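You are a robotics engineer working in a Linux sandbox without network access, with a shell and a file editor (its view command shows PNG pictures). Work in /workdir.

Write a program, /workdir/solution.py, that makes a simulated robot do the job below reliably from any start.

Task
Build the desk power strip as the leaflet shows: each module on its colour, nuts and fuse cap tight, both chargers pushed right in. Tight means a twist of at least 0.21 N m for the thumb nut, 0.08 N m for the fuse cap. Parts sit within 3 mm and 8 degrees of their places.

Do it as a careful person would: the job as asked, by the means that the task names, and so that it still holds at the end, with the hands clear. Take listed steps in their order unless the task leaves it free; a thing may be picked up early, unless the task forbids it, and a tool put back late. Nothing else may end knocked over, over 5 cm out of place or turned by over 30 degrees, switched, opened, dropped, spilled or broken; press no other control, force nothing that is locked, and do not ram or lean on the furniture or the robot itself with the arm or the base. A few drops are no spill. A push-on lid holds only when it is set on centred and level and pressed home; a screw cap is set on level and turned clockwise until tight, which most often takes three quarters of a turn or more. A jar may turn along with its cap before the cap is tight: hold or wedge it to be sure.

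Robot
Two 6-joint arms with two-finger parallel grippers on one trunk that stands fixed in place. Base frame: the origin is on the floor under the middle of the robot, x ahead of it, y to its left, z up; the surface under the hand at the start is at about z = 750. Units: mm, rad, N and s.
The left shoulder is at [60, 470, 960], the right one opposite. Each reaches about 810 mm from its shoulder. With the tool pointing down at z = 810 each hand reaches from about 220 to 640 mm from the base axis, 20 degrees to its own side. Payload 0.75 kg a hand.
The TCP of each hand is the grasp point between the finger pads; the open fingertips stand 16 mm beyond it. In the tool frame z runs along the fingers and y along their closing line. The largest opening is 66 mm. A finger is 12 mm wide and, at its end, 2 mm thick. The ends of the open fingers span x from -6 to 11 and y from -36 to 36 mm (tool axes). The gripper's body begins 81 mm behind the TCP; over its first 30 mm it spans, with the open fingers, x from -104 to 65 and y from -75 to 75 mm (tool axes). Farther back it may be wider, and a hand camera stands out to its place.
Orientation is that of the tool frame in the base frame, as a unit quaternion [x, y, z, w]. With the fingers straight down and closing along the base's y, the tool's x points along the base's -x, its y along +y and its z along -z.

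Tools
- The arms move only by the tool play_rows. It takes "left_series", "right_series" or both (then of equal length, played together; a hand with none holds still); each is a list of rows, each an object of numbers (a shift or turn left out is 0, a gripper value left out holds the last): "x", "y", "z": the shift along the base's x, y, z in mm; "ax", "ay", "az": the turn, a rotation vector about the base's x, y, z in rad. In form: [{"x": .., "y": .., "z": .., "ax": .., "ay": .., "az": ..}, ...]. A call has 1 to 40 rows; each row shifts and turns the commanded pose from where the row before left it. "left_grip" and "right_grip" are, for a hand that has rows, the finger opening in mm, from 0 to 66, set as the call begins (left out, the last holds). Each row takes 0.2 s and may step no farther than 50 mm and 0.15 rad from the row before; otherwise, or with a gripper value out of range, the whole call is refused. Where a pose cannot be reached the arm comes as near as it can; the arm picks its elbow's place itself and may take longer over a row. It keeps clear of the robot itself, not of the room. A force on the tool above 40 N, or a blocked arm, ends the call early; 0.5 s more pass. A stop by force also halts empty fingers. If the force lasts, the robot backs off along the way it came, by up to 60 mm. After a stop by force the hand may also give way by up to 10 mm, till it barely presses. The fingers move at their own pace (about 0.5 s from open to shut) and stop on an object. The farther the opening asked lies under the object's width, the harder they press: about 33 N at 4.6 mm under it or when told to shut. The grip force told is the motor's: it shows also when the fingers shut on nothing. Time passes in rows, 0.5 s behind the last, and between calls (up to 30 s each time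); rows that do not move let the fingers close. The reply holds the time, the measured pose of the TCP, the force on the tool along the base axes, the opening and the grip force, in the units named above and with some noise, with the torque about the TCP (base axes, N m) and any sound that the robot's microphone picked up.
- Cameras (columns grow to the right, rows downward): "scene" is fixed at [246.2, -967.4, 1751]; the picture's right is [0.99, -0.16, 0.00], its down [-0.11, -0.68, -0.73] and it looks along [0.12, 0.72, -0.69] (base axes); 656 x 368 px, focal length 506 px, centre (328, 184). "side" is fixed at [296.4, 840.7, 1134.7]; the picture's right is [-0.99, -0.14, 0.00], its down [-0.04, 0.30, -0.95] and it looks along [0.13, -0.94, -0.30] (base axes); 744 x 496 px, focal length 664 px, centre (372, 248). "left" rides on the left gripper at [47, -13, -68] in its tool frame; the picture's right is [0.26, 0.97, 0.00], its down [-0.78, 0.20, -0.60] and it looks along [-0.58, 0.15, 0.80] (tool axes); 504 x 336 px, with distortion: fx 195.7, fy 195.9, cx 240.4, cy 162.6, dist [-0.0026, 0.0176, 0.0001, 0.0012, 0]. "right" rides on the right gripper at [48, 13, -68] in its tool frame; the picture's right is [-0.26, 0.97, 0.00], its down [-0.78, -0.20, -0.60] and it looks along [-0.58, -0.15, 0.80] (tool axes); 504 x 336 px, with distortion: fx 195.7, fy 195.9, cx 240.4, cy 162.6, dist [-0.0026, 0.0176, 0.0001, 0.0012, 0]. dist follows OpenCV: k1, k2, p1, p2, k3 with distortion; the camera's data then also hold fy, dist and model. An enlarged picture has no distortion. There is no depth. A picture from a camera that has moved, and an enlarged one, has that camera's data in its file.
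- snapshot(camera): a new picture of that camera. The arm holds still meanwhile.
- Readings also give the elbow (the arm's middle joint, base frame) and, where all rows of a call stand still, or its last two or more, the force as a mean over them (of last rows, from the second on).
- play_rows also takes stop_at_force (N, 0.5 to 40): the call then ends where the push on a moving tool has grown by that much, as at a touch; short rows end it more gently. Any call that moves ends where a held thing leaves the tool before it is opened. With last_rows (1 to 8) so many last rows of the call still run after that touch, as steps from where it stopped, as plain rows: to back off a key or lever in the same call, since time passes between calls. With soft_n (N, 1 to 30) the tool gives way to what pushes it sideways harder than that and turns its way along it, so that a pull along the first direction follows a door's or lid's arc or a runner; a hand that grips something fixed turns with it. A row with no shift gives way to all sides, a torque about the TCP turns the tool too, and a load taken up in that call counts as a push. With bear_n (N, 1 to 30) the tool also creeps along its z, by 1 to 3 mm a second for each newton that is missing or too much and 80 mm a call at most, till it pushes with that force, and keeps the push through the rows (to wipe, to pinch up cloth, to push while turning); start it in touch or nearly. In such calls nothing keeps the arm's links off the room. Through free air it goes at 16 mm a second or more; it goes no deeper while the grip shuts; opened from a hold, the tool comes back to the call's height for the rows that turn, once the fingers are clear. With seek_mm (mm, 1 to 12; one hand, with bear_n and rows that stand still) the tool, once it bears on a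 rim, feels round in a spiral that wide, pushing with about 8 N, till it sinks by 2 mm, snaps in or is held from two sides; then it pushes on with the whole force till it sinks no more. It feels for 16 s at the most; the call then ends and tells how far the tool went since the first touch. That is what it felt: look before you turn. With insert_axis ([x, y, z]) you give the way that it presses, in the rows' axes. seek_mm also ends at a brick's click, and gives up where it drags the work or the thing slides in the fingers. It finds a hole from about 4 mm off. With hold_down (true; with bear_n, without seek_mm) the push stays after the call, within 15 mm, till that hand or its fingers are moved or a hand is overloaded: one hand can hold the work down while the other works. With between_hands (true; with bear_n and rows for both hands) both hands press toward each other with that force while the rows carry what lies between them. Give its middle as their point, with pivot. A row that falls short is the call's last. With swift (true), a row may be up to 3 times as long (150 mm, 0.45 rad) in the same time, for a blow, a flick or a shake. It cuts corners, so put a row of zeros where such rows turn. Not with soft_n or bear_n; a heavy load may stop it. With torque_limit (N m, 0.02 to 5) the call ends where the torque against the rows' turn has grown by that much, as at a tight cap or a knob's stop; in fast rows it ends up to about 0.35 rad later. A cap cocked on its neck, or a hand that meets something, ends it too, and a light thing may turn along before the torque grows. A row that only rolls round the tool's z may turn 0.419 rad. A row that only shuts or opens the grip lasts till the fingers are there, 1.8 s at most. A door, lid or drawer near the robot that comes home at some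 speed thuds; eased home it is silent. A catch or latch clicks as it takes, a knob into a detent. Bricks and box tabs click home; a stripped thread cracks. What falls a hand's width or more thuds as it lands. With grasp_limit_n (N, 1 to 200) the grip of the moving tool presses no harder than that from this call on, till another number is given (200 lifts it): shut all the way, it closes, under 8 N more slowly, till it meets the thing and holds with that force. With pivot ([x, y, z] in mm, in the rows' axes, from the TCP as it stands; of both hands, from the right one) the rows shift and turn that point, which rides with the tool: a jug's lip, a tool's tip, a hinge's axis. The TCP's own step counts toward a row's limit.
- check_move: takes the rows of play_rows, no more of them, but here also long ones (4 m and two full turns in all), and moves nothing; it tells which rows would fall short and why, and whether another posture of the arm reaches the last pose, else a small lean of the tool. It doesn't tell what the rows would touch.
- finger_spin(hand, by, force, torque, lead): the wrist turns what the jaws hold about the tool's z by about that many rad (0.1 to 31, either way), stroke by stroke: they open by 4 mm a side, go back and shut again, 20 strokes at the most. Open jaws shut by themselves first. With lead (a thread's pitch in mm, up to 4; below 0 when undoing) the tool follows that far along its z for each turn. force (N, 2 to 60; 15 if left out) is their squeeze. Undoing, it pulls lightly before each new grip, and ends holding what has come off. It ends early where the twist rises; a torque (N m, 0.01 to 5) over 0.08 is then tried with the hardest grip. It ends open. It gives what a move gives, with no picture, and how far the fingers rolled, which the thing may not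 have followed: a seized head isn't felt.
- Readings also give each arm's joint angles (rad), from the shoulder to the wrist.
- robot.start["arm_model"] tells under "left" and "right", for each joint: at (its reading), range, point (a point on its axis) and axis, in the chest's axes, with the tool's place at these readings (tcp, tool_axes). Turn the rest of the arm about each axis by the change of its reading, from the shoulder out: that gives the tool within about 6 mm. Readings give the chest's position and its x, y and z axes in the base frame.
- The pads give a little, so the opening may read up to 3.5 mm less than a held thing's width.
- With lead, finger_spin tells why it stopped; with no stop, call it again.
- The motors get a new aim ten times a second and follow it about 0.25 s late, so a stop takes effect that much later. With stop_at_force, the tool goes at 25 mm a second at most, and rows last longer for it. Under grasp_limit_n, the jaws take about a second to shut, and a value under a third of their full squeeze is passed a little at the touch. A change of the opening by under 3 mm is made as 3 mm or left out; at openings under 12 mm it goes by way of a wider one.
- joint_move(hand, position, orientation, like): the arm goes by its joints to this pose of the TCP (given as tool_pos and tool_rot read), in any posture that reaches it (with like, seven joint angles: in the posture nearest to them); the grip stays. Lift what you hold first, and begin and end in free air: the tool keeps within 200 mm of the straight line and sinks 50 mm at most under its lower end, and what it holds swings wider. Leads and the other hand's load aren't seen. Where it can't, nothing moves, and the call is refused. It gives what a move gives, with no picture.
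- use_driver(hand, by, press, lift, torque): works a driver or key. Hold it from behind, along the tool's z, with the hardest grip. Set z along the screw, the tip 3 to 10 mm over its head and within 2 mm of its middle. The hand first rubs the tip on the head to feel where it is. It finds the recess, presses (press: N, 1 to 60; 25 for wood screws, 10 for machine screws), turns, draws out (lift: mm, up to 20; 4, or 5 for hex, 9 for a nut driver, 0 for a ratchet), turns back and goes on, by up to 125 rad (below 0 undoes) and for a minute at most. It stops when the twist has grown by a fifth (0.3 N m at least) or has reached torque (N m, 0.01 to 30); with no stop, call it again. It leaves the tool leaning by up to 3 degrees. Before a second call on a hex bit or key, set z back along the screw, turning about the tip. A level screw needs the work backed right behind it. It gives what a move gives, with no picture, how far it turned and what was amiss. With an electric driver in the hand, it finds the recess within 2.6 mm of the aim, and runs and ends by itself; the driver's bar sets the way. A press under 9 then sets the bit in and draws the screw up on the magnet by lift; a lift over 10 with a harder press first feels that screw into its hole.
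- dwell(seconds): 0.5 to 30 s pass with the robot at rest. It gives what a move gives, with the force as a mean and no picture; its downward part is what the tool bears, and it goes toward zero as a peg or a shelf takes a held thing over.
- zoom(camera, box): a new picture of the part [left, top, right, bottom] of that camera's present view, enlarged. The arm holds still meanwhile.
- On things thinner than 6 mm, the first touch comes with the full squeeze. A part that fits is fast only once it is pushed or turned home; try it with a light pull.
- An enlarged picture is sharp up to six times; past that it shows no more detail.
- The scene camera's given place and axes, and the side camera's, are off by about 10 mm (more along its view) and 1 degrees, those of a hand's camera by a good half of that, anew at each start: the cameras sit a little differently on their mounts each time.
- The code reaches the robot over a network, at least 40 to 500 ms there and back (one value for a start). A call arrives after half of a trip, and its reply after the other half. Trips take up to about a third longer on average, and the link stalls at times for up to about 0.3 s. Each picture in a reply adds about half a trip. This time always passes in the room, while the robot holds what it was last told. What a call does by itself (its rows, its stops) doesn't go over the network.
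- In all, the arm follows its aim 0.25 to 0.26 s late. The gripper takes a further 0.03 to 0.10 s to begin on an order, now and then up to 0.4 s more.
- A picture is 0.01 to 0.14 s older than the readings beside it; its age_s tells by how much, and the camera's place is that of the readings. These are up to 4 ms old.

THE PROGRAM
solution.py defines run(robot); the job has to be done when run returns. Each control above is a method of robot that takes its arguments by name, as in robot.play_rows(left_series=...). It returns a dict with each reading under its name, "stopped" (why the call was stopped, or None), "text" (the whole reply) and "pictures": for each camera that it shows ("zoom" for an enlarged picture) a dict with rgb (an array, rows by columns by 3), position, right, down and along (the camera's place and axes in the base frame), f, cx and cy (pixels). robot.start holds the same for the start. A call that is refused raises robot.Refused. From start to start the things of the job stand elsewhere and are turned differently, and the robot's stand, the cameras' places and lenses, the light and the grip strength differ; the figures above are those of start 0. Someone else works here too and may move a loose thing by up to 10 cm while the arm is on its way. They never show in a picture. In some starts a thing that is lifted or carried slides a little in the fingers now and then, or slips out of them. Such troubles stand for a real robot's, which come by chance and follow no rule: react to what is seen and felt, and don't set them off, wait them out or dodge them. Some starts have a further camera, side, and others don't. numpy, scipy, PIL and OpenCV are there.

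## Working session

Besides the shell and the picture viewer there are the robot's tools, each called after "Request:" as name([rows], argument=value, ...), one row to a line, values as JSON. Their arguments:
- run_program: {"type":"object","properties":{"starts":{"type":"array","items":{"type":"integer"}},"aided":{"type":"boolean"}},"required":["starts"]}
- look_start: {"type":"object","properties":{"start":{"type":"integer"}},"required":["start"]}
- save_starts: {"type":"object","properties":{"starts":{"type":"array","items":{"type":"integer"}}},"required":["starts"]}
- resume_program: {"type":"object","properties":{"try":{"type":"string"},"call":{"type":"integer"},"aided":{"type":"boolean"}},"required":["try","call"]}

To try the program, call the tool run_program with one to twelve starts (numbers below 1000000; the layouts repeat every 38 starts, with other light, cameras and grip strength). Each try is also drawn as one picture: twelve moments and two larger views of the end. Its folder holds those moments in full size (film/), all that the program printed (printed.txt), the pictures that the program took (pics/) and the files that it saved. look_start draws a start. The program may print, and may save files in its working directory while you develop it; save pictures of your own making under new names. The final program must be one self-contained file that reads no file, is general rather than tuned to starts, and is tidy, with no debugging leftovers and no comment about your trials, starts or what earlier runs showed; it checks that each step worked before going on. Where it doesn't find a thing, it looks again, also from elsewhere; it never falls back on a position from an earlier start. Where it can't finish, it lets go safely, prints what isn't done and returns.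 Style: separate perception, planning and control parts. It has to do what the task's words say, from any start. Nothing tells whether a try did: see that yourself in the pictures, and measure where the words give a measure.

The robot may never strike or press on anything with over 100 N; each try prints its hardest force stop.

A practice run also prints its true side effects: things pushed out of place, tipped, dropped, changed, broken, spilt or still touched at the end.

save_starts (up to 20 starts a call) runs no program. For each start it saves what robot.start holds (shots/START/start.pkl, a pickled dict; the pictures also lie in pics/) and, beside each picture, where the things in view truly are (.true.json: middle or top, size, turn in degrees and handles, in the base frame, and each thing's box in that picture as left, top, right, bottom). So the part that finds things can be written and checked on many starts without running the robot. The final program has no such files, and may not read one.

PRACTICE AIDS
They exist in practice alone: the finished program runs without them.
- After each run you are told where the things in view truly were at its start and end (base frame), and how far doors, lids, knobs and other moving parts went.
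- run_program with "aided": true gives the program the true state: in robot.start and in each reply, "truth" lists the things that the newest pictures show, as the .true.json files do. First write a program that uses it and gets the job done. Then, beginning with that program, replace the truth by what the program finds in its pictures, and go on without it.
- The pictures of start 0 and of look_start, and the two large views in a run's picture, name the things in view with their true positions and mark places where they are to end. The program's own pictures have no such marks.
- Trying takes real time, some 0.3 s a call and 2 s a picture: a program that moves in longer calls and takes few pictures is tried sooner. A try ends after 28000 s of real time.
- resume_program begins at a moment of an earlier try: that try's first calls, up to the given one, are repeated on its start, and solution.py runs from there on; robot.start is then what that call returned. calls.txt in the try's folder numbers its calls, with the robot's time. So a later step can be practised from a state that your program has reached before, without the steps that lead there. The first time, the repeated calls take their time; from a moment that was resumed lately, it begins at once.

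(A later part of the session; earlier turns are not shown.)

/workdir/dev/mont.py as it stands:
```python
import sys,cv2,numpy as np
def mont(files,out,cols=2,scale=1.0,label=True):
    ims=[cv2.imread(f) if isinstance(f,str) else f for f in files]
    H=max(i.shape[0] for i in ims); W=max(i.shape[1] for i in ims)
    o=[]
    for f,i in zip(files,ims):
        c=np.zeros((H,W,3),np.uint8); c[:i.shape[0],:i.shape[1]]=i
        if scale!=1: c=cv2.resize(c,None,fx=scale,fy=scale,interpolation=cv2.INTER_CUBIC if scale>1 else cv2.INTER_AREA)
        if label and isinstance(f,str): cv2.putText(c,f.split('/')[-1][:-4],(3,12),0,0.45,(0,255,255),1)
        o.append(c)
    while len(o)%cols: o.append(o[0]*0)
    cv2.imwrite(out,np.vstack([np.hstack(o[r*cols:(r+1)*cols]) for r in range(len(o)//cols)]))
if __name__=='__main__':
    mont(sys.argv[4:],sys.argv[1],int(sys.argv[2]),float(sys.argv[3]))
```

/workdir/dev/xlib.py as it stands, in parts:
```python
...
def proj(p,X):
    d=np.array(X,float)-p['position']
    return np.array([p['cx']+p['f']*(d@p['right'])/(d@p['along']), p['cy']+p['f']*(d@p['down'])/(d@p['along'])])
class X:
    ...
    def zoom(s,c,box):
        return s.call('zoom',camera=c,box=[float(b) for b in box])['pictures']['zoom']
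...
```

View /workdir/dev/m.png

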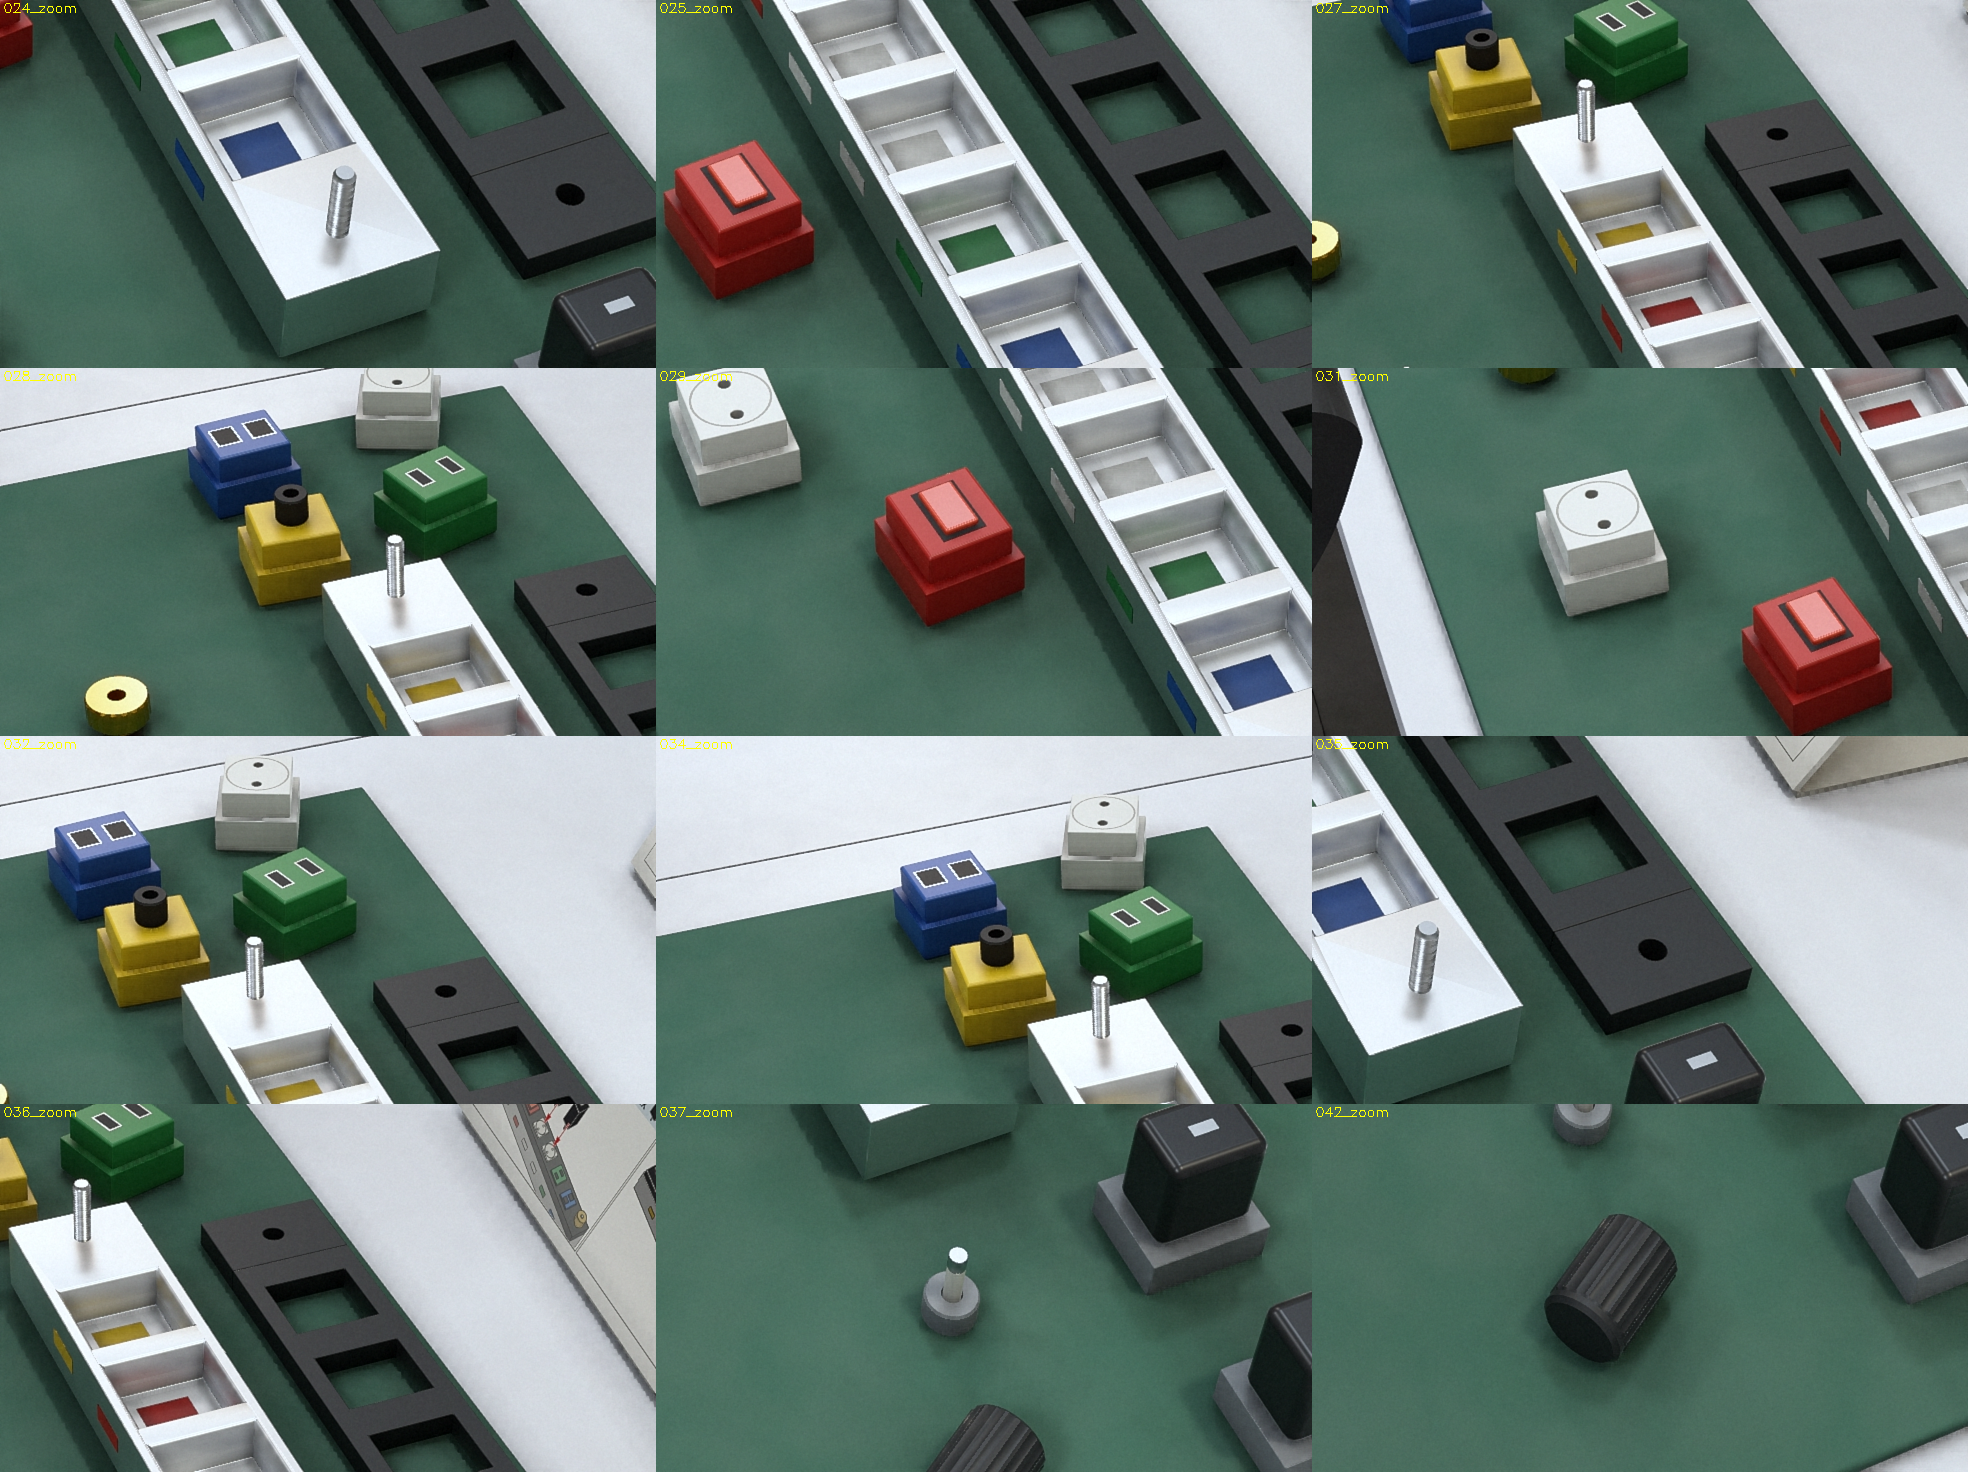

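```bash
mkdir -p /workdir/src; cd /workdir; cat > src/a_geom.py <<'E'
import itertools
import math

import cv2
import numpy as np
from scipy.spatial.transform import Rotation

cv2.setNumThreads(1)

# ======================================================================================
# Geometry. Lengths are in mm, angles in rad, poses are 4 x 4 matrices.
# ======================================================================================

EX, EY, EZ = np.eye(3)
DEG = math.pi / 180


def unit(v):
    v = np.asarray(v, float)
    return v / np.maximum(np.linalg.norm(v, axis=-1, keepdims=True), 1e-12)


def norm(v):
    return float(np.linalg.norm(v))


def wrap(angle):
    return (angle + math.pi) % (2 * math.pi) - math.pi


def rot(vector):
    return cv2.Rodrigues(np.array(vector, float))[0]


def rotvec(matrix):
    return Rotation.from_matrix(matrix[:3, :3]).as_rotvec()


def angle_between(a, b):
    return math.acos(np.clip(unit(a) @ unit(b), -1, 1))


def turn_onto(a, b):
    """The smallest rotation that takes the direction a to the direction b."""
    return rot(unit(np.cross(a, b)) * angle_between(a, b))


def pose(position=(0, 0, 0), rotation=None):
    out = np.eye(4)
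    out[:3, 3] = position
    if rotation is not None:
        out[:3, :3] = rotation
    return out


def turn(vector):
    return pose(rotation=rot(vector))


def flat_pose(x, y, z, yaw):
    return pose((x, y, z), rot(EZ * yaw))


def inverse(T):
    return pose(-T[:3, :3].T @ T[:3, 3], T[:3, :3].T)


def apply(T, points):
    return np.asarray(points, float) @ T[:3, :3].T + T[:3, 3]


def shifted(T, by):
    return pose(T[:3, 3] + by, T[:3, :3])


def nudged(T, step):
    """T shifted by step[:3] and turned about its own origin by step[3:], in the outer axes."""
    return pose(T[:3, 3] + step[:3], rot(step[3:]) @ T[:3, :3])


def difference(goal, T):
    """The step that nudges T onto goal."""
    return np.r_[goal[:3, 3] - T[:3, 3], rotvec(goal[:3, :3] @ T[:3, :3].T)]


def yaw_of(T):
    return math.atan2(T[1, 0], T[0, 0])


def tilt_of(T):
    return angle_between(T[:3, 2], EZ)
E
cat > src/b_shape.py <<'E'


# ======================================================================================
# Shapes: the edges that a camera sees of a thing, and the solids that it is made of.
# ======================================================================================

class Shape:
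    """Edge points (place, tangent, weight, rounding, face normals), boxes and upright tubes."""

    def __init__(self, spacing=2.0):
        self.spacing = spacing
        self.rows = np.zeros((0, 14))
        self.boxes = []
        self.tubes = []
        self.outlines = []

    def _add(self, points, tangents, weight, rounding=0.0, normals=(0, 0, 0, 0, 0, 0)):
        rows = np.zeros((len(points), 14))
        rows[:, :3], rows[:, 3:6], rows[:, 8:] = points, tangents, normals
        rows[:, 6], rows[:, 7] = weight, rounding
        self.rows = np.vstack([self.rows, rows])

    def line(self, a, b, weight=1.0, rounding=0.0, normals=(0, 0, 0, 0, 0, 0)):
        a, b = np.array(a, float), np.array(b, float)
        count = max(2, int(norm(b - a) / self.spacing + 0.37))
        share = (np.arange(count) + 1.0) / (count + 1)
        if weight:
            self._add(a + share[:, None] * (b - a), unit(b - a), weight, rounding, normals)

    def rectangle(self, centre, size, weight=1.0):
        """A rectangle; one of its three sizes is zero."""
        u, v = [row for row in np.diag(size) / 2 if row.any()]
        corners = [centre + i * u + j * v for i, j in ((-1, -1), (1, -1), (1, 1), (-1, 1))]
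        for k in range(4):
            self.line(corners[k - 1], corners[k], weight)

    def ring(self, centre, radius, weight=1.0):
        count = max(16, int(2 * math.pi * radius / self.spacing + 0.37))
        a = np.arange(count) * 2 * math.pi / count
        cos, sin = np.cos(a), np.sin(a)
        if weight:
            self._add(centre + radius * np.c_[cos, sin, 0 * a], np.c_[-sin, cos, 0 * a], weight)

    def solid(self, centre, size, rounding=0.0):
        self.boxes.append((np.array(centre, float), np.array(size, float) / 2, rounding))

    def block(self, centre, size, rounding=0.0, top=1.0, sides=1.0, bottom=1.0):
        """A box with its twelve edges, weighted by where they lie."""
        self.solid(centre, size, rounding)
        half = np.array(size, float) / 2 - rounding
        for axis, s, t in itertools.product(range(3), (-1, 1), (-1, 1)):
            along = np.eye(3)[axis]
            n1, n2 = s * np.eye(3)[axis - 1], t * np.eye(3)[axis - 2]
            middle = centre + (n1 + n2) * half
            weight = sides if axis == 2 else top if (n1 + n2)[2] > 0 else bottom
            self.line(middle - along * half, middle + along * half, weight, rounding, np.r_[n1, n2])

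    def tube(self, x, y, radius, low, high, top=1.0, sides=1.0, bottom=1.0):
        """An upright cylinder with its two rims and its outline."""
        self.tubes.append((x, y, radius, low, high))
        self.ring((x, y, high), radius, top)
        self.ring((x, y, low), radius, bottom)
        if sides:
            self.outlines.append((x, y, radius, low, high, sides))

    def edges(self, eye):
        """Points, tangents and weights of the edges as they appear from eye (shape's frame)."""
        rows = self.rows
        points, tangents, weights = rows[:, :3].copy(), rows[:, 3:6], rows[:, 6].copy()
        soft = rows[:, 7] > 0
        if soft.any():
            sight, n1, n2 = eye - points[soft], rows[soft, 8:11], rows[soft, 11:14]
            outline = ((sight * n1).sum(1) > 0) != ((sight * n2).sum(1) > 0)
            out = unit(np.cross(tangents[soft], sight))
            out *= np.sign((out * (n1 + n2)).sum(1))[:, None]
            points[soft] += np.where(outline[:, None], out, unit(n1 + n2)) * rows[soft, 7:8]
            weights[soft] *= np.where(outline, 1.0, 0.3 / (1 + rows[soft, 7]))
        for x, y, radius, low, high, weight in self.outlines:
            away = eye[:2] - (x, y)
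            spread = math.acos(min(1.0, radius / max(norm(away), 1e-6)))
            count = max(2, int((high - low) / self.spacing + 0.37))
            z = low + (high - low) * (np.arange(count) + 1.0) / (count + 1)
            for a in math.atan2(away[1], away[0]) + np.array([-spread, spread]):
                line = np.c_[0 * z + x + radius * math.cos(a), 0 * z + y + radius * math.sin(a), z]
                points = np.vstack([points, line])
                tangents = np.vstack([tangents, np.tile(EZ, (count, 1))])
                weights = np.r_[weights, np.full(count, weight if spread > 0.2 else 0.0)]
        return points, tangents, weights

    def hides(self, points, eye, grow=-0.15):
        """Which of the points are hidden from eye by the solids, each grown by so much."""
        ray = eye - points
        ray = np.where(np.abs(ray) < 1e-9, 1e-9, ray)
        hidden = np.zeros(len(points), bool)
        for centre, half, rounding in self.boxes:
            half = half + grow - (0.45 * rounding if grow < 0 else 0)
            a, b = (centre - half - points) / ray, (centre + half - points) / ray
            hidden |= np.maximum(np.minimum(a, b).max(1), 0) < np.minimum(np.maximum(a, b).min(1), 1)
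        for x, y, radius, low, high in self.tubes:
            off = points[:, :2] - (x, y)
            square, mixed = (ray[:, :2] ** 2).sum(1), (off * ray[:, :2]).sum(1)
            root = np.sqrt(np.maximum(mixed ** 2 - square * ((off ** 2).sum(1) - (radius + grow) ** 2), 0))
            a, b = (low - grow - points[:, 2]) / ray[:, 2], (high + grow - points[:, 2]) / ray[:, 2]
            enter = np.maximum(np.maximum((-mixed - root) / square, np.minimum(a, b)), 0)
            hidden |= enter < np.minimum(np.minimum((-mixed + root) / square, np.maximum(a, b)), 1)
        return hidden
E
cat > dev/core.py <<'E'
# dev-only helpers on top of the sources
import json,glob,pickle,os,sys
def load_src(*names):
    for n in names: exec(compile(open(f'/workdir/src/{n}.py').read(),n,'exec'),globals())
E
cat > dev/dims.py <<'E'
import json,glob,pickle,sys
exec(open('/workdir/src/a_geom.py').read()); exec(open('/workdir/src/b_shape.py').read())
from scipy.optimize import least_squares
from mont import mont
class V:
    def __init__(s,f):
        j=json.load(open(f[:-4]+'.json')); s.name=f; s.bgr=cv2.imread(f); s.img=cv2.GaussianBlur(s.bgr.astype(np.float32),(0,0),0.8)
        s.T=pose(j['position'],Rotation.from_matrix(np.c_[j['right'],j['down'],j['along']]).as_matrix()); s.f=j['f']; s.c=np.array([j['cx'],j['cy']]); s.dist=j.get('dist')
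    def proj(s,X):
        u=X[:,:2]/X[:,2:]
        if s.dist:
            r2=(u**2).sum(1,keepdims=True); k1,k2,p1,p2,_=s.dist; x,y=u[:,:1],u[:,1:]
            u=u*(1+k1*r2+k2*r2*r2)+np.c_[2*p1*x*y+p2*(r2+2*x*x),p1*(r2+2*y*y)+2*p2*x*y]
        return u*s.f+s.c
def samples(v,sh,M):
    eye=inverse(M)[:3,3]; P,T,W=sh.edges(eye); vis=~sh.hides(P,eye)&(W>0)
    uv=v.proj(apply(M,P)); t=unit(v.proj(apply(M,P+0.1*T))-uv); H,Wd=v.img.shape[:2]
    vis&=(uv[:,0]>3)&(uv[:,0]<Wd-4)&(uv[:,1]>3)&(uv[:,1]<H-4)
    return P,uv,np.c_[-t[:,1],t[:,0]],W*vis
def measure(v,uv,n,L):
    s=np.arange(-L-1.5,L+1.6,0.5); t=np.c_[n[:,1],-n[:,0]]; prof=0
    for k in(-2,0,2):
        q=(uv[:,None]+k*t[:,None]+s[None,:,None]*n[:,None]).astype(np.float32)
        prof=prof+cv2.remap(v.img,q[...,0],q[...,1],cv2.INTER_LINEAR,borderMode=cv2.BORDER_REPLICATE)/3
    g=np.linalg.norm(prof[:,2:]-prof[:,:-2],axis=2); s=s[1:-1]
    pk=(g[:,1:-1]>=g[:,:-2])&(g[:,1:-1]>g[:,2:])
    sc=pk*np.sqrt(g[:,1:-1])*np.exp(-0.5*(s[1:-1]/(0.7*L))**2)
    i=sc.argmax(1)+1; r=np.arange(len(i)); a,b,c=g[r,i-1],g[r,i],g[r,i+1]
    d=s[i]+0.25*(a-c)/np.minimum(a-2*b+c,-1e-6)
    return d,b*(sc.max(1)>0)
def coarse(v,sh,M,rng=90):
    gx=cv2.Sobel(v.img,-1,1,0)/8; gy=cv2.Sobel(v.img,-1,0,1)/8
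    xx,yy,xy=(gx*gx).sum(2),(gy*gy).sum(2),(gx*gy).sum(2); den=xx+yy+16
    A=cv2.GaussianBlur(np.dstack([(xx-yy)/den,2*xy/den]),(0,0),3)
    P,uv,n,W=samples(v,sh,M); k=W>0
    if k.sum()<10: return M
    A=np.pad(A,((rng,rng),(rng,rng),(0,0))); S=0
    for (x,y),(a,b),w in zip(np.round(uv[k]).astype(int),n[k],W[k]):
        S=S+w*(A[y:y+2*rng+1,x:x+2*rng+1]@np.array([a*a-b*b,2*a*b],np.float32))
    y,x=np.unravel_index(S.argmax(),S.shape); d=np.array([x-rng,y-rng])
    m=uv[k].mean(0); r0=np.r_[(m-v.c)/v.f,1]; r1=np.r_[(m+d-v.c)/v.f,1]
    return pose(rotation=turn_onto(r0,r1))@M
def draw(v,sh,M,z=2,crop=True):
    P,uv,n,W=samples(v,sh,M); im=cv2.resize(v.bgr,None,fx=z,fy=z,interpolation=cv2.INTER_CUBIC)
    q=(uv[W>0]+0.5)*z-0.5
    for p in q: cv2.circle(im,tuple(np.round(p*4).astype(int)),4,(255,0,255),-1,cv2.LINE_AA,2)
    if crop:
        a=np.maximum(q.min(0)-15,0).astype(int); b=(q.max(0)+15).astype(int); im=im[a[1]:b[1],a[0]:b[0]]
    return im
def fit(make,par,free,obs,sched=(10,7,5,4,3,2.5),prior=0.05):
    """obs: list of [view, M(object->camera)]"""
    par=dict(par); p0=dict(par)
    for it,L in enumerate(sched):
        sh=make(par); fr=free if it>0 else []
        shs=[make({**par,k:par[k]+1e-3}) for k in fr]
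        N=len(fr)+6*len(obs); Js=[];ds=[];ws=[]
        for i,(v,M) in enumerate(obs):
            P,uv,n,W=samples(v,sh,M); d,g=measure(v,uv,n,L); k=(W>0)&(g>2.5); eye=inverse(M)[:3,3]
            J=np.zeros((len(P),N))
            for a,s2 in enumerate(shs):
                J[:,a]=((v.proj(apply(M,s2.edges(eye)[0]))-uv)*n).sum(1)/1e-3
            for a in range(6):
                e=np.eye(6)[a]*1e-5; J[:,len(fr)+6*i+a]=((v.proj(apply(nudged(M,e),P))-uv)*n).sum(1)/1e-5
            Js.append(J[k]); ds.append(d[k]); ws.append((W*np.minimum(g/10,1))[k])
        J=np.vstack(Js); d=np.concatenate(ds); w=np.concatenate(ws); x=np.zeros(N)
        reg=np.r_[np.full(len(fr),prior),np.tile([1e-3,1e-3,1e-2,300,300,300],len(obs))]
        for j in range(12):
            r=d-J@x; ww=w/(1+(r/(L/4 if j>2 else L))**2)**2
            Hs=J.T@(J*ww[:,None])+np.diag(reg); x=np.linalg.solve(Hs,J.T@(ww*d))
        for a,k in enumerate(fr): par[k]+=x[a]
        for i,o in enumerate(obs): o[1]=nudged(o[1],x[len(fr)+6*i:][:6])
    sd=np.sqrt(np.diag(np.linalg.inv(Hs)))
    print('n',len(d),'inl %.2f'%np.mean(np.abs(r)<1),' '.join(f'{k}={par[k]:.2f}({s:.2f})' for k,s in zip(free,sd)))
    return par
def truth(start,name):
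    for f in glob.glob(f'/workdir/shots/{start}/pics/*scene.true.json'):
        return [t for t in json.load(open(f))['things'] if t['name']==name]
def zooms(start): return sorted(glob.glob(f'/workdir/runs/007_start{start}/pics/*zoom.png'))
def views_of(start,X,margin=60,n=2):
    out=[]
    for f in zooms(start):
        v=V(f); u=v.proj(apply(inverse(v.T),[X]))[0]; H,W=v.img.shape[:2]
        if margin<u[0]<W-margin and margin<u[1]<H-margin: out.append((norm(u-[W/2,H/2]),W,v))
    res=[]
    for W in set(o[1] for o in out): res+=[o[2] for o in sorted([o for o in out if o[1]==W],key=lambda o:o[0])[:n]]
    return res
E
cat > dev/d1.py <<'E'
from dims import *
def module(kind):
    def make(p):
        s=Shape(1.5)
        s.block((0,0,(p['z0']+p['z1'])/2),(42,45,p['z1']-p['z0']),p['r1'],bottom=0.5)
        s.block((0,0,(p['z1']+34)/2-2),(p['ux'],p['uy'],34-p['z1']+4),p['r2'],bottom=0)
        if kind=='socket':
            s.ring((0,0,34),p['R'])
            for y in(-1,1): s.ring((0,y*p['hy'],34),p['hr'])
        if kind=='fuse':
            s.tube(0,0,p['nr'],34,p['nz'],top=0); s.ring((0,0,48),p['nt']); s.ring((0,0,48),p['hr'])
        if kind in('network','charging'):
            for y in(-1,1): s.rectangle(np.array((0,y*p['py'],34.2)),(p['px'],p['pw'],0))
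        if kind=='switch':
            s.rectangle(np.array((0,0,34.2)),(p['px'],p['pw'],0)); s.block((0,0,35.5),(p['kx'],p['ky'],3),0.5,bottom=0,sides=0)
        return s
    return make
base=dict(z0=2,z1=20,ux=35,uy=38,r1=0.5,r2=1.2)
ex=dict(socket=dict(R=16,hy=9.5,hr=2.8),fuse=dict(nr=8,nz=47,nt=7,hr=3.8),network=dict(py=9,px=16,pw=13),charging=dict(py=9,px=14,pw=7),switch=dict(px=18,pw=28,kx=13,ky=23))
ims=[]
for kind in ex:
    make=module(kind); par={**base,**ex[kind]}; obs=[]
    for st in(0,18):
        for t in truth(st,kind+' module'):
            T=flat_pose(*t['centre'][:2],756,t['yaw']*DEG)
            for v in views_of(st,t['centre'],n=1): obs.append([v,coarse(v,make(par),inverse(v.T)@T)])
    print(kind,len(obs),end=' ')
    par=fit(make,par,[k for k in par if k not in('r1','r2')],obs,sched=(10,10,7,5,4,3,2.5))
    for v,M in obs[:4]:
        im=draw(v,make(par),M,2); ims.append(cv2.resize(im,None,fx=380/max(im.shape),fy=380/max(im.shape),interpolation=cv2.INTER_AREA))
mont(ims,'/workdir/dev/m.png',5)
E
cd dev; python3 d1.py
```

```text
socket 8 n 2963 inl 0.86 z0=1.77(0.06) z1=19.37(0.04) ux=35.02(0.05) uy=38.26(0.07) R=16.35(0.02) hy=9.61(0.07) hr=2.42(0.04)
fuse 4 n 1410 inl 0.82 z0=2.23(0.08) z1=19.62(0.09) ux=35.62(0.17) uy=38.03(0.06) nr=7.95(0.03) nz=47.00(4.47) nt=7.43(0.04) hr=3.92(0.04)
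network 4 Traceback (most recent call last):
  File "/workdir/dev/d1.py", line 28, in <module>
    par=fit(make,par,[k for k in par if k not in('r1','r2')],obs,sched=(10,10,7,5,4,3,2.5))
  File "/workdir/dev/dims.py", line 61, in fit
    J[:,a]=((v.proj(apply(M,s2.edges(eye)[0]))-uv)*n).sum(1)/1e-3
             ~~~~~~~~~~~~~~~~~~~~~~~~~~~~~~~~~^~~
ValueError: operands could not be broadcast together with shapes (472,2) (476,2) 
```

View /workdir/dev/m.png

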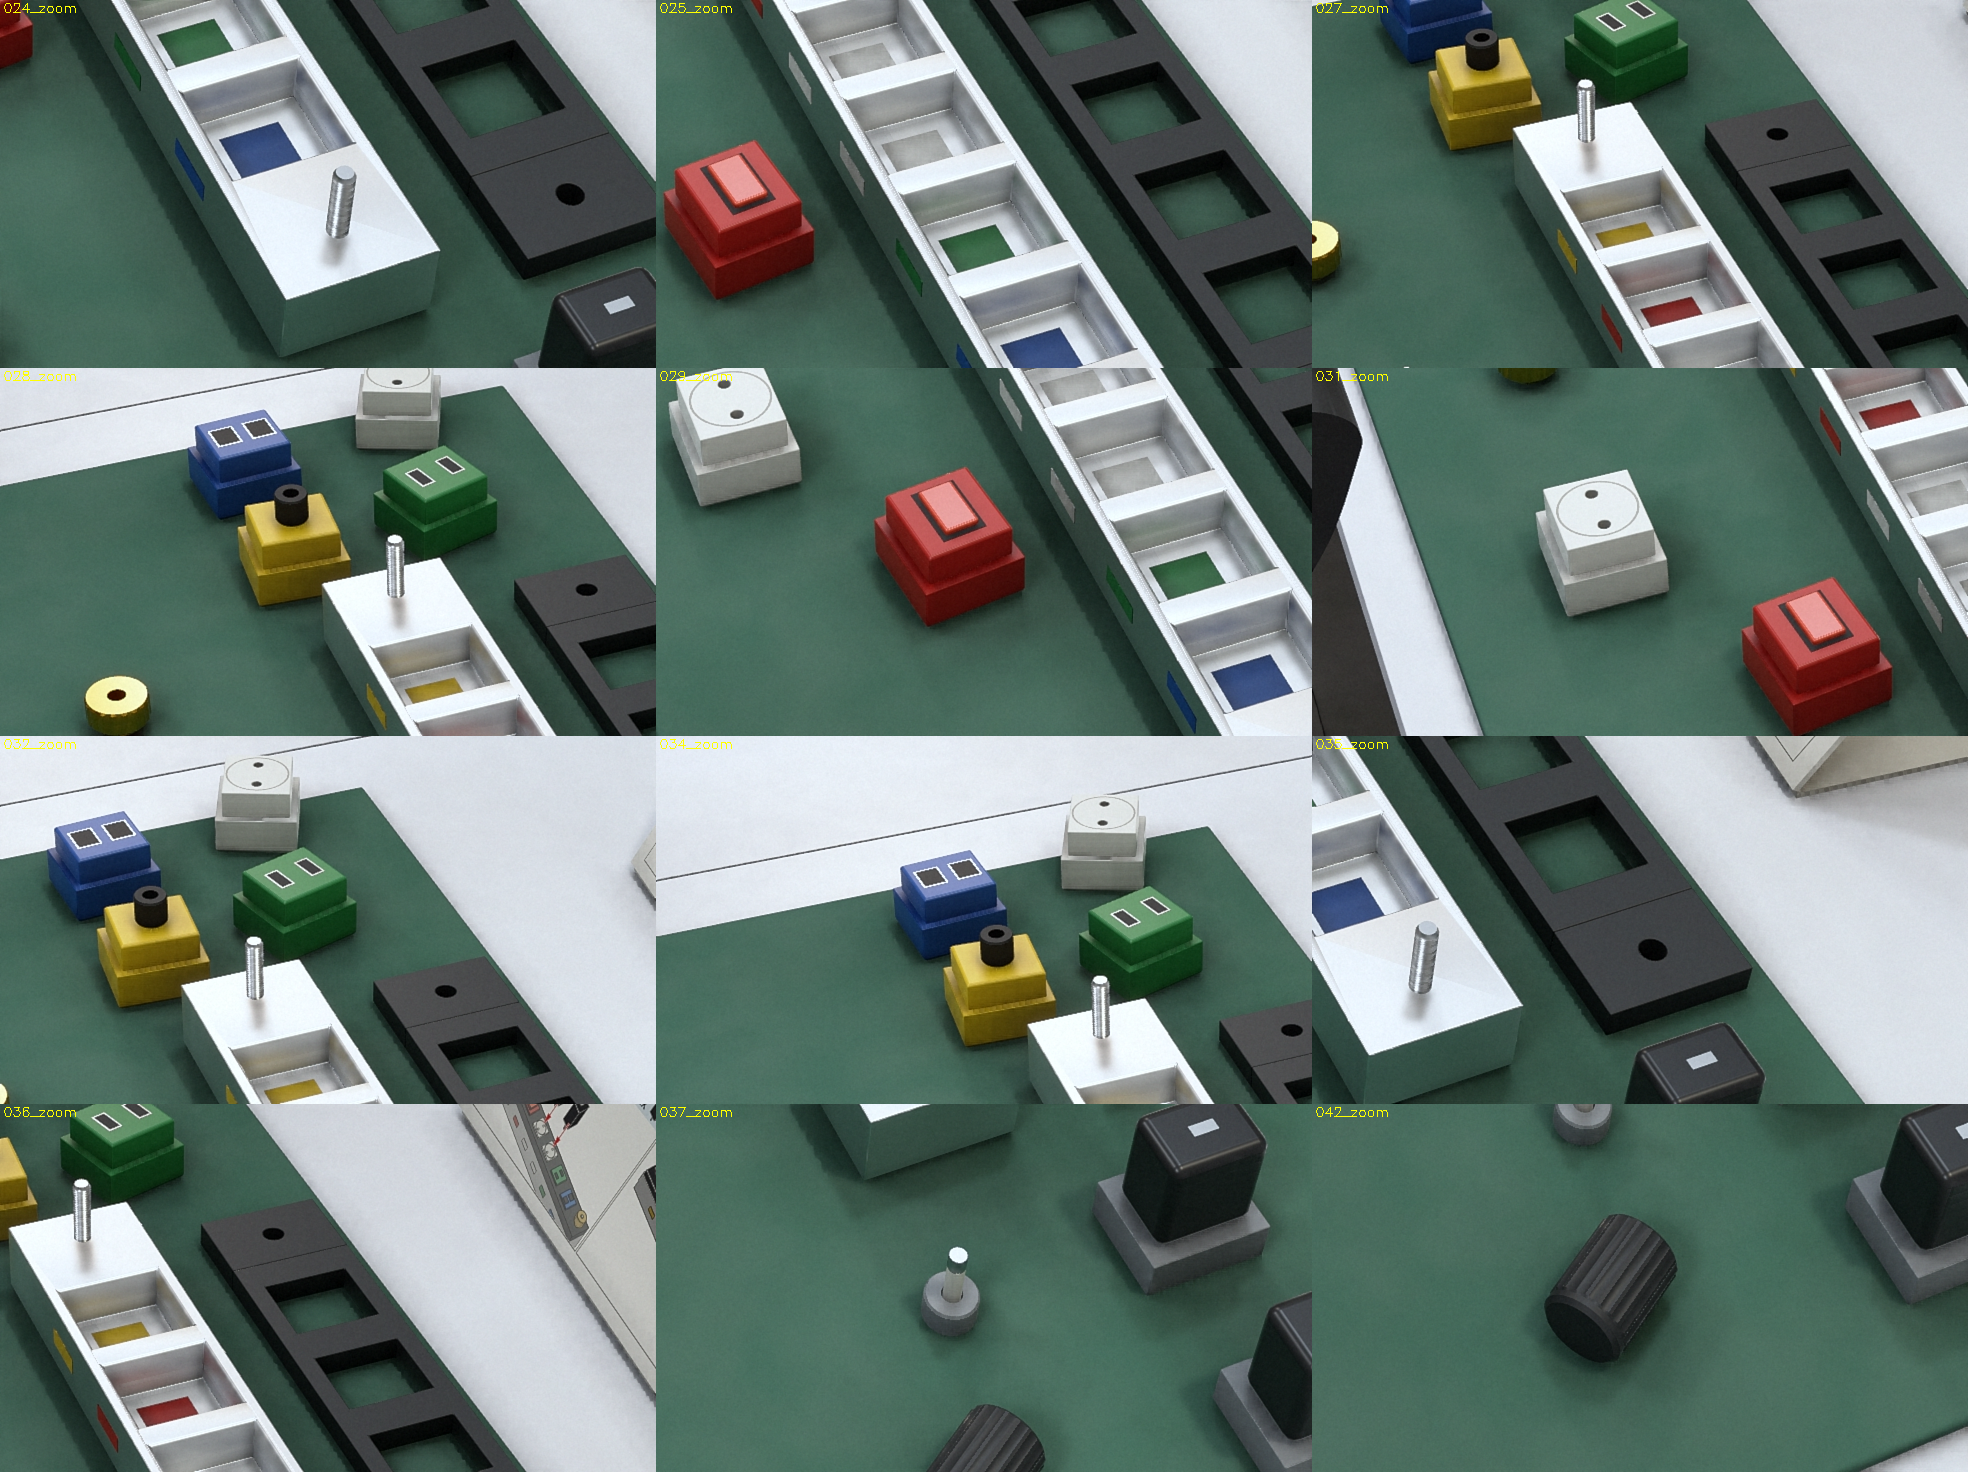

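```bash
cd /workdir/dev; python3 - <<'E'
s=open('dims.py').read()
s=s.replace("shs=[make({**par,k:par[k]+1e-3}) for k in fr]","shs=[make({**par,k:par[k]+1e-6}) for k in fr]").replace(".sum(1)/1e-3",".sum(1)/1e-6")
open('dims.py','w').write(s)
E
cat > d2.py <<'E'
from dims import *
def housing(p):
    s=Shape(2.0); h=p['h']; w=29; L=215; px,py=p['px']/2,p['py']/2
    s.rectangle(np.array((0,0,h)),(430,58,0))
    s.rectangle(np.array((0,0,p['z0'])),(430,58,0),0.3)
    for x in(-L,L):
        for y in(-w,w): s.line((x,y,p['z0']),(x,y,h),0.3)
    xs=(np.arange(6)-2.5)*p['pitch']
    for y in(-1,1): s.solid((0,y*(w+py)/2,(h+p['z0'])/2),(430,w-py,h-p['z0']))
    e=np.r_[-L,np.c_[xs-px,xs+px].ravel(),L]
    for a,b in e.reshape(-1,2): s.solid(((a+b)/2,0,(h+p['z0'])/2),(b-a,58,h-p['z0']))
    s.solid((0,0,(p['fl']+p['z0'])/2),(430,58,p['fl']-p['z0']))
    for x in xs:
        s.rectangle(np.array((x,0,p['fl']+.1)),(p['pa'],p['pa'],0),2)
        s.rectangle(np.array((x,0,h)),(p['ox'],p['oy'],0),0.5)
        s.rectangle(np.array((x,0,p['fl']+.1)),(p['px']-.1,p['py']-.1,0),0.3)
        s.rectangle(np.array((x,-29.2,p['tz'])),(p['tw'],0,p['th']),2)
    for x in(-1,1):
        s.tube(x*p['sx'],0,p['sr'],h,p['sz']-1,top=0,bottom=0.3); s.ring((x*p['sx'],0,p['sz']),p['st'])
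    return s
def cover(p):
    s=Shape(2.0); h=12; px,py=p['px']/2,p['py']/2; L=215; w=29
    for z,k in((12,1),(0,0.4)):
        s.rectangle(np.array((0,0,z)),(430,58,0),k)
    for x in(-L,L):
        for y in(-w,w): s.line((x,y,0),(x,y,h),0.6)
    xs=(np.arange(6)-2.5)*p['pitch']
    for y in(-1,1): s.solid((0,y*(w+py)/2,6),(430,w-py,12))
    e=np.r_[-L,np.c_[xs-px,xs+px].ravel(),L]
    for a,b in e.reshape(-1,2): s.solid(((a+b)/2,0,6),(b-a,58,12))
    for x in xs:
        s.rectangle(np.array((x,0,12)),(p['px'],p['py'],0),1); s.rectangle(np.array((x,0,0)),(p['px'],p['py'],0),0.4)
    for x in(-1,1): s.ring((x*p['sx'],0,12),p['sr'],2)
    return s
if __name__=='__main__':
  ims=[]
  for name,make,par in(('strip housing',housing,dict(h=30,z0=2,px=43.5,py=46.5,pitch=56,fl=10,pa=22,ox=46,oy=49,tz=15,tw=24,th=9,sx=195,sr=4,sz=64,st=3.2)),('cover frame',cover,dict(px=37,py=40,pitch=56,sx=195,sr=5))):
    obs=[]
    for st in(0,18):
        t=truth(st,name)[0]; T=flat_pose(*t['centre'][:2],756,t['yaw']*DEG)
        if 'strip' in name: T=T@pose((3.5,0,0))
        vs={}
        for d in(-170,-60,60,170):
            for v in views_of(st,apply(T,(d,0,20)),n=1): vs[v.name]=v
        for v in vs.values(): obs.append([v,coarse(v,make(par),inverse(v.T)@T)])
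    for k in range(2): par=fit(make,par,list(par),obs,sched=(10,10,7,5,4,3,2.5))
    for v,M in obs[::3][:6]:
        im=draw(v,make(par),M,2,False); ims.append(cv2.resize(im,(620,400),interpolation=cv2.INTER_AREA))
  mont(ims[:9],'/workdir/dev/m2.png',3)
E
python3 d1.py; python3 d2.py
```

```text
socket 8 n 2962 inl 0.86 z0=1.76(0.06) z1=19.37(0.04) ux=35.02(0.05) uy=38.26(0.07) R=16.35(0.02) hy=9.62(0.07) hr=2.42(0.04)
fuse 4 n 1410 inl 0.82 z0=2.23(0.08) z1=19.62(0.09) ux=35.61(0.17) uy=38.04(0.06) nr=7.95(0.03) nz=47.00(4.47) nt=7.43(0.04) hr=3.92(0.04)
network 4 n 1393 inl 0.80 z0=1.45(0.06) z1=19.88(0.06) ux=35.10(0.09) uy=38.13(0.07) py=9.44(0.03) px=14.70(0.10) pw=11.86(0.05)
charging 4 n 1269 inl 0.87 z0=1.81(0.07) z1=19.69(0.07) ux=34.67(0.10) uy=38.13(0.07) py=9.02(0.03) px=13.34(0.11) pw=6.05(0.06)
switch 4 n 1522 inl 0.86 z0=1.97(0.08) z1=19.55(0.08) ux=35.13(0.09) uy=38.15(0.11) px=18.10(0.08) pw=27.98(0.17) kx=13.88(0.13) ky=23.77(0.19)
n 14697 inl 0.89 h=29.44(1.80) z0=-1.96(1.81) px=43.37(0.12) py=45.76(0.14) pitch=56.10(0.02) fl=9.93(1.81) pa=24.13(0.04) ox=44.15(0.05) oy=48.40(0.03) tz=13.34(1.81) tw=26.53(0.16) th=9.09(0.04) sx=194.94(0.08) sr=3.94(0.02) sz=64.75(1.81) st=2.96(0.09)
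n 14644 inl 0.89 h=29.57(1.81) z0=-1.81(1.81) px=43.38(0.12) py=45.80(0.13) pitch=56.10(0.02) fl=10.07(1.81) pa=24.14(0.04) ox=44.14(0.05) oy=46.94(0.03) tz=13.47(1.81) tw=26.49(0.16) th=9.10(0.04) sx=194.91(0.08) sr=3.94(0.02) sz=64.92(1.81) st=3.08(0.08)
n 6379 inl 0.86 px=37.17(0.05) py=41.29(0.04) pitch=55.96(0.03) sx=194.89(0.07) sr=5.02(0.03)
n 6379 inl 0.85 px=37.17(0.05) py=41.29(0.04) pitch=55.96(0.03) sx=194.89(0.07) sr=5.02(0.03)
```

View /workdir/dev/m2.png

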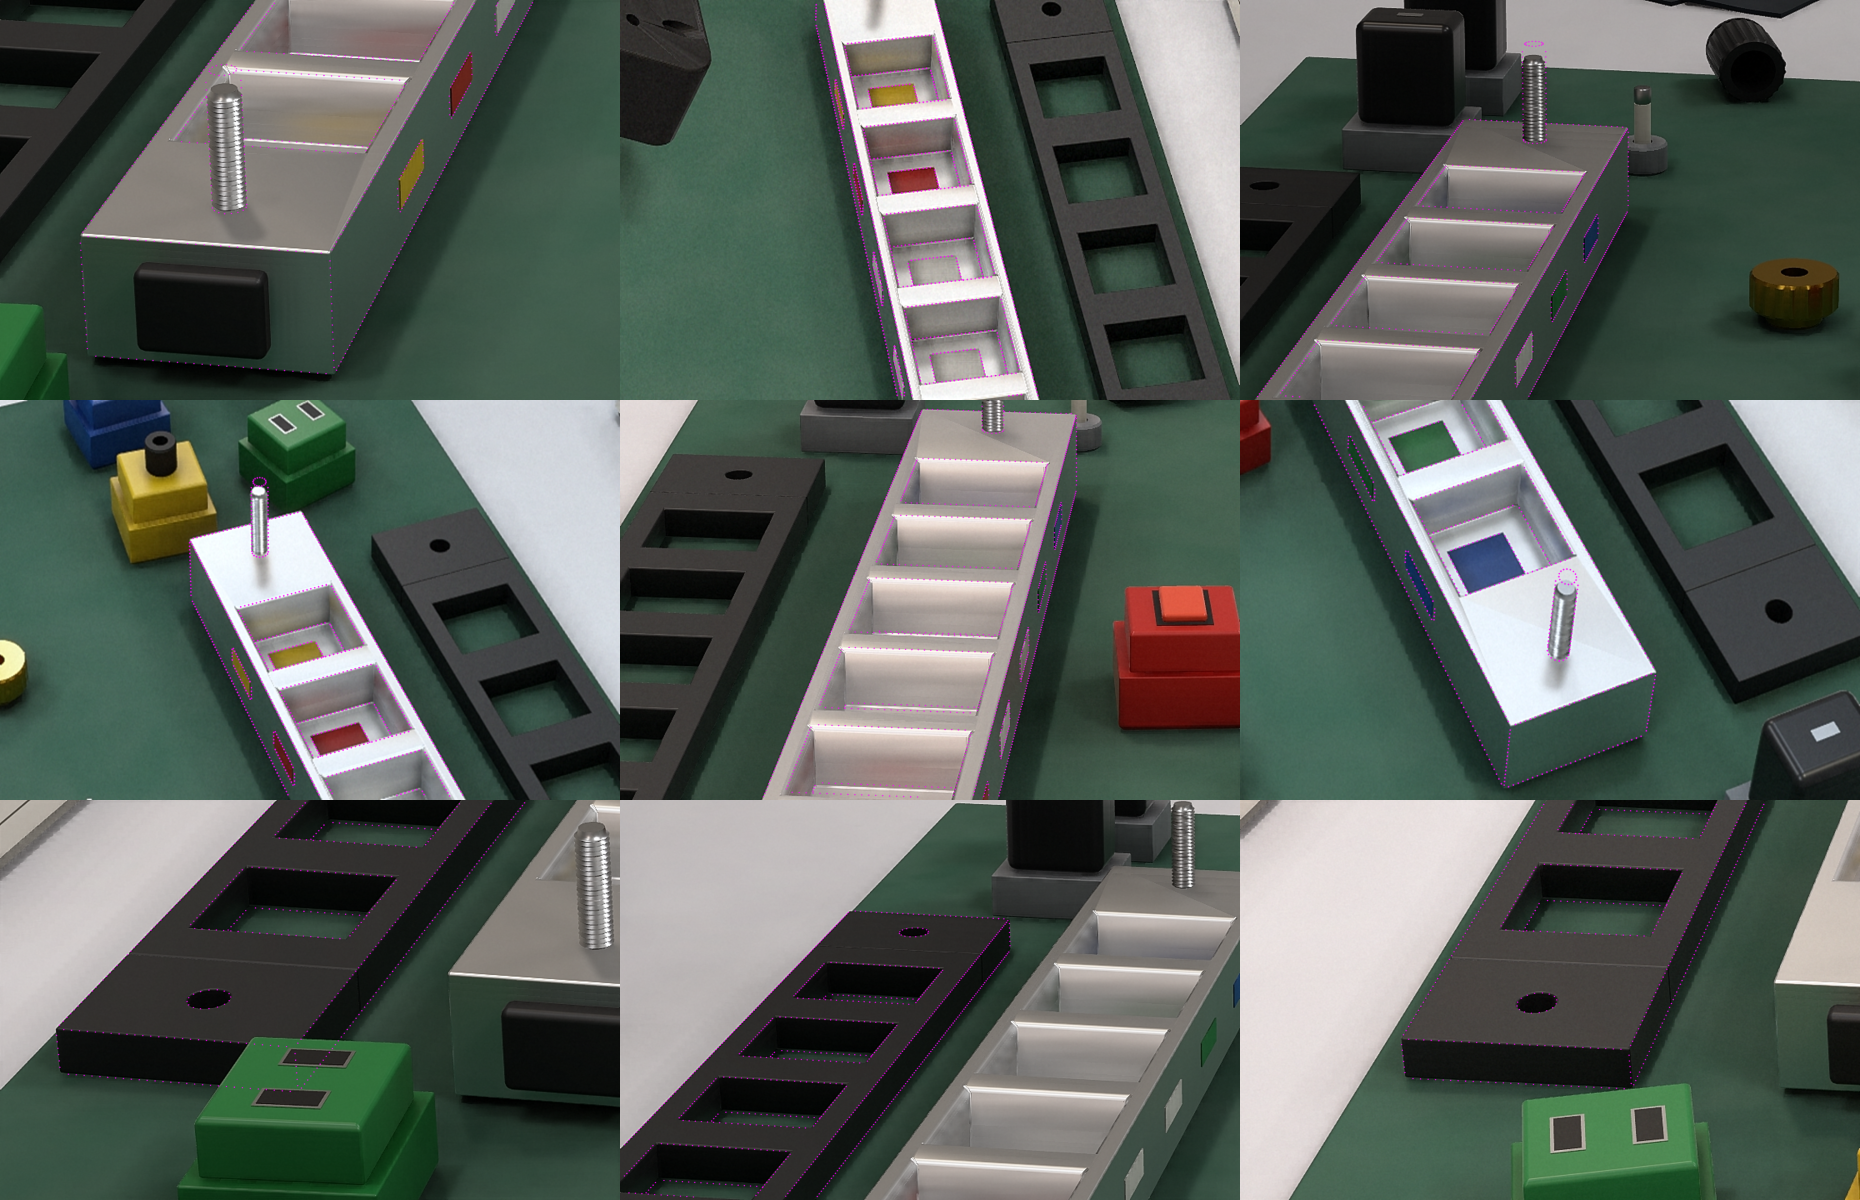

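```bash
cd /workdir/dev; cat > d3.py <<'E'
from d2 import *
def nut(p):
    s=Shape(1.0); s.tube(0,0,p['r'],p['z0'],p['z1'],top=0,bottom=0.5); s.ring((0,0,17),p['rt']); s.ring((0,0,17),p['rh']); s.tube(0,0,p['hub'],0,p['z0'],top=0,bottom=0.5); return s
def cap(p):
    s=Shape(1.0); s.tube(0,0,13,0,p['z1'],top=0.5); s.ring((0,0,36),p['rt']); s.ring((0,0,-.01),p['rh']); s.tubes.append((0,0,p['rt'],0,36)); return s
def charger(p):
    s=Shape(1.0); s.block((0,0,(p['z0']+54)/2),(26,36,54-p['z0']),p['r']); s.rectangle(np.array((0,0,54.1)),(p['ux'],p['uy'],0))
    s.block((0,0,(p['s0']+p['s1'])/2),(p['sx'],p['sy'],p['s1']-p['s0']),0.3); return s
def fuse(p):
    s=Shape(0.7); s.tube(0,0,p['r'],p['c0'],32,bottom=0.5); s.tube(0,0,p['rb'],p['h'],p['c0'],top=0,bottom=0); s.tube(0,0,10,p['z0'],p['h']); s.ring((0,0,p['h']),p['rh'],0.5); return s
ims=[]
par=dict(h=34,z0=2,px=43.3,py=46,pitch=56,fl=14,pa=24,ox=46,oy=49,tz=18,tw=26,th=9,sx=195,sr=4,sz=64,st=3.2); obs=[]
for st in(0,18):
    t=truth(st,'strip housing')[0]; T=flat_pose(*t['centre'][:2],756,t['yaw']*DEG)@pose((3.5,0,0)); vs={}
    for d in(-170,-60,60,170):
        for v in views_of(st,apply(T,(d,0,20)),n=1): vs[v.name]=v
    for v in vs.values(): obs.append([v,coarse(v,housing(par),inverse(v.T)@T)])
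par=fit(housing,par,[k for k in par if k!='h'],obs,sched=(10,10,7,5,4,3,2.5))
for name,make,par in(('thumb nut',nut,dict(r=14,z0=5,z1=16,rt=13,rh=4.2,hub=9)),('fuse cap',cap,dict(z1=33,rt=11,rh=8.5)),('phone charger',charger,dict(z0=14,r=3,ux=5,uy=11,s0=-2,s1=14,sx=40,sy=46)),('fuse',fuse,dict(r=3.1,c0=26,rb=2.9,h=10,z0=0,rh=3.8))):
    obs=[]
    for st in(0,18):
        for t in truth(st,name):
            T=flat_pose(*t['centre'][:2],t['foot_top_z'][0],t['yaw']*DEG)
            for v in views_of(st,t['centre'],n=2):
                if name=='fuse cap':
                    ax=rot(EZ*(t['yaw']+(0 if st==0 else 0))*DEG)@EX
                    T=pose(t['centre'],turn_onto(EZ,ax))@pose((0,0,-18))
                obs.append([v,coarse(v,make(par),inverse(v.T)@T,70)])
    print(name,len(obs),end=' ')
    par=fit(make,par,list(par),obs,sched=(10,10,7,5,4,3,2.5))
    for v,M in obs[::max(1,len(obs)//4)][:5]:
        im=draw(v,make(par),M,3); ims.append(cv2.resize(im,None,fx=300/max(im.shape),fy=300/max(im.shape),interpolation=cv2.INTER_AREA))
mont(ims,'/workdir/dev/m.png',6)
E
python3 d3.py
```

```text
n 14753 inl 0.90 z0=2.60(0.05) px=43.37(0.12) py=45.76(0.14) pitch=56.09(0.02) fl=14.48(0.03) pa=24.13(0.04) ox=44.14(0.05) oy=48.40(0.03) tz=17.90(0.03) tw=26.54(0.15) th=9.09(0.04) sx=194.91(0.07) sr=3.94(0.02) sz=64.53(0.05) st=2.95(0.04)
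thumb nut 11 n 2094 inl 0.91 r=14.20(0.04) z0=5.91(0.06) z1=16.00(4.47) rt=13.40(0.04) rh=4.17(0.03) hub=8.52(0.10)
fuse cap 6 n 1522 inl 0.82 z1=34.72(0.08) rt=11.15(0.09) rh=8.63(0.04)
phone charger 14 n 5652 inl 0.86 z0=13.86(0.05) r=4.67(0.09) ux=4.22(0.07) uy=9.29(0.10) s0=-1.67(0.08) s1=13.67(0.06) sx=36.18(0.09) sy=44.10(0.07)
fuse 8 n 2182 inl 0.83 r=3.25(0.03) c0=25.92(0.10) rb=3.34(0.02) h=8.37(0.10) z0=-2.46(0.14) rh=3.95(0.08)
```

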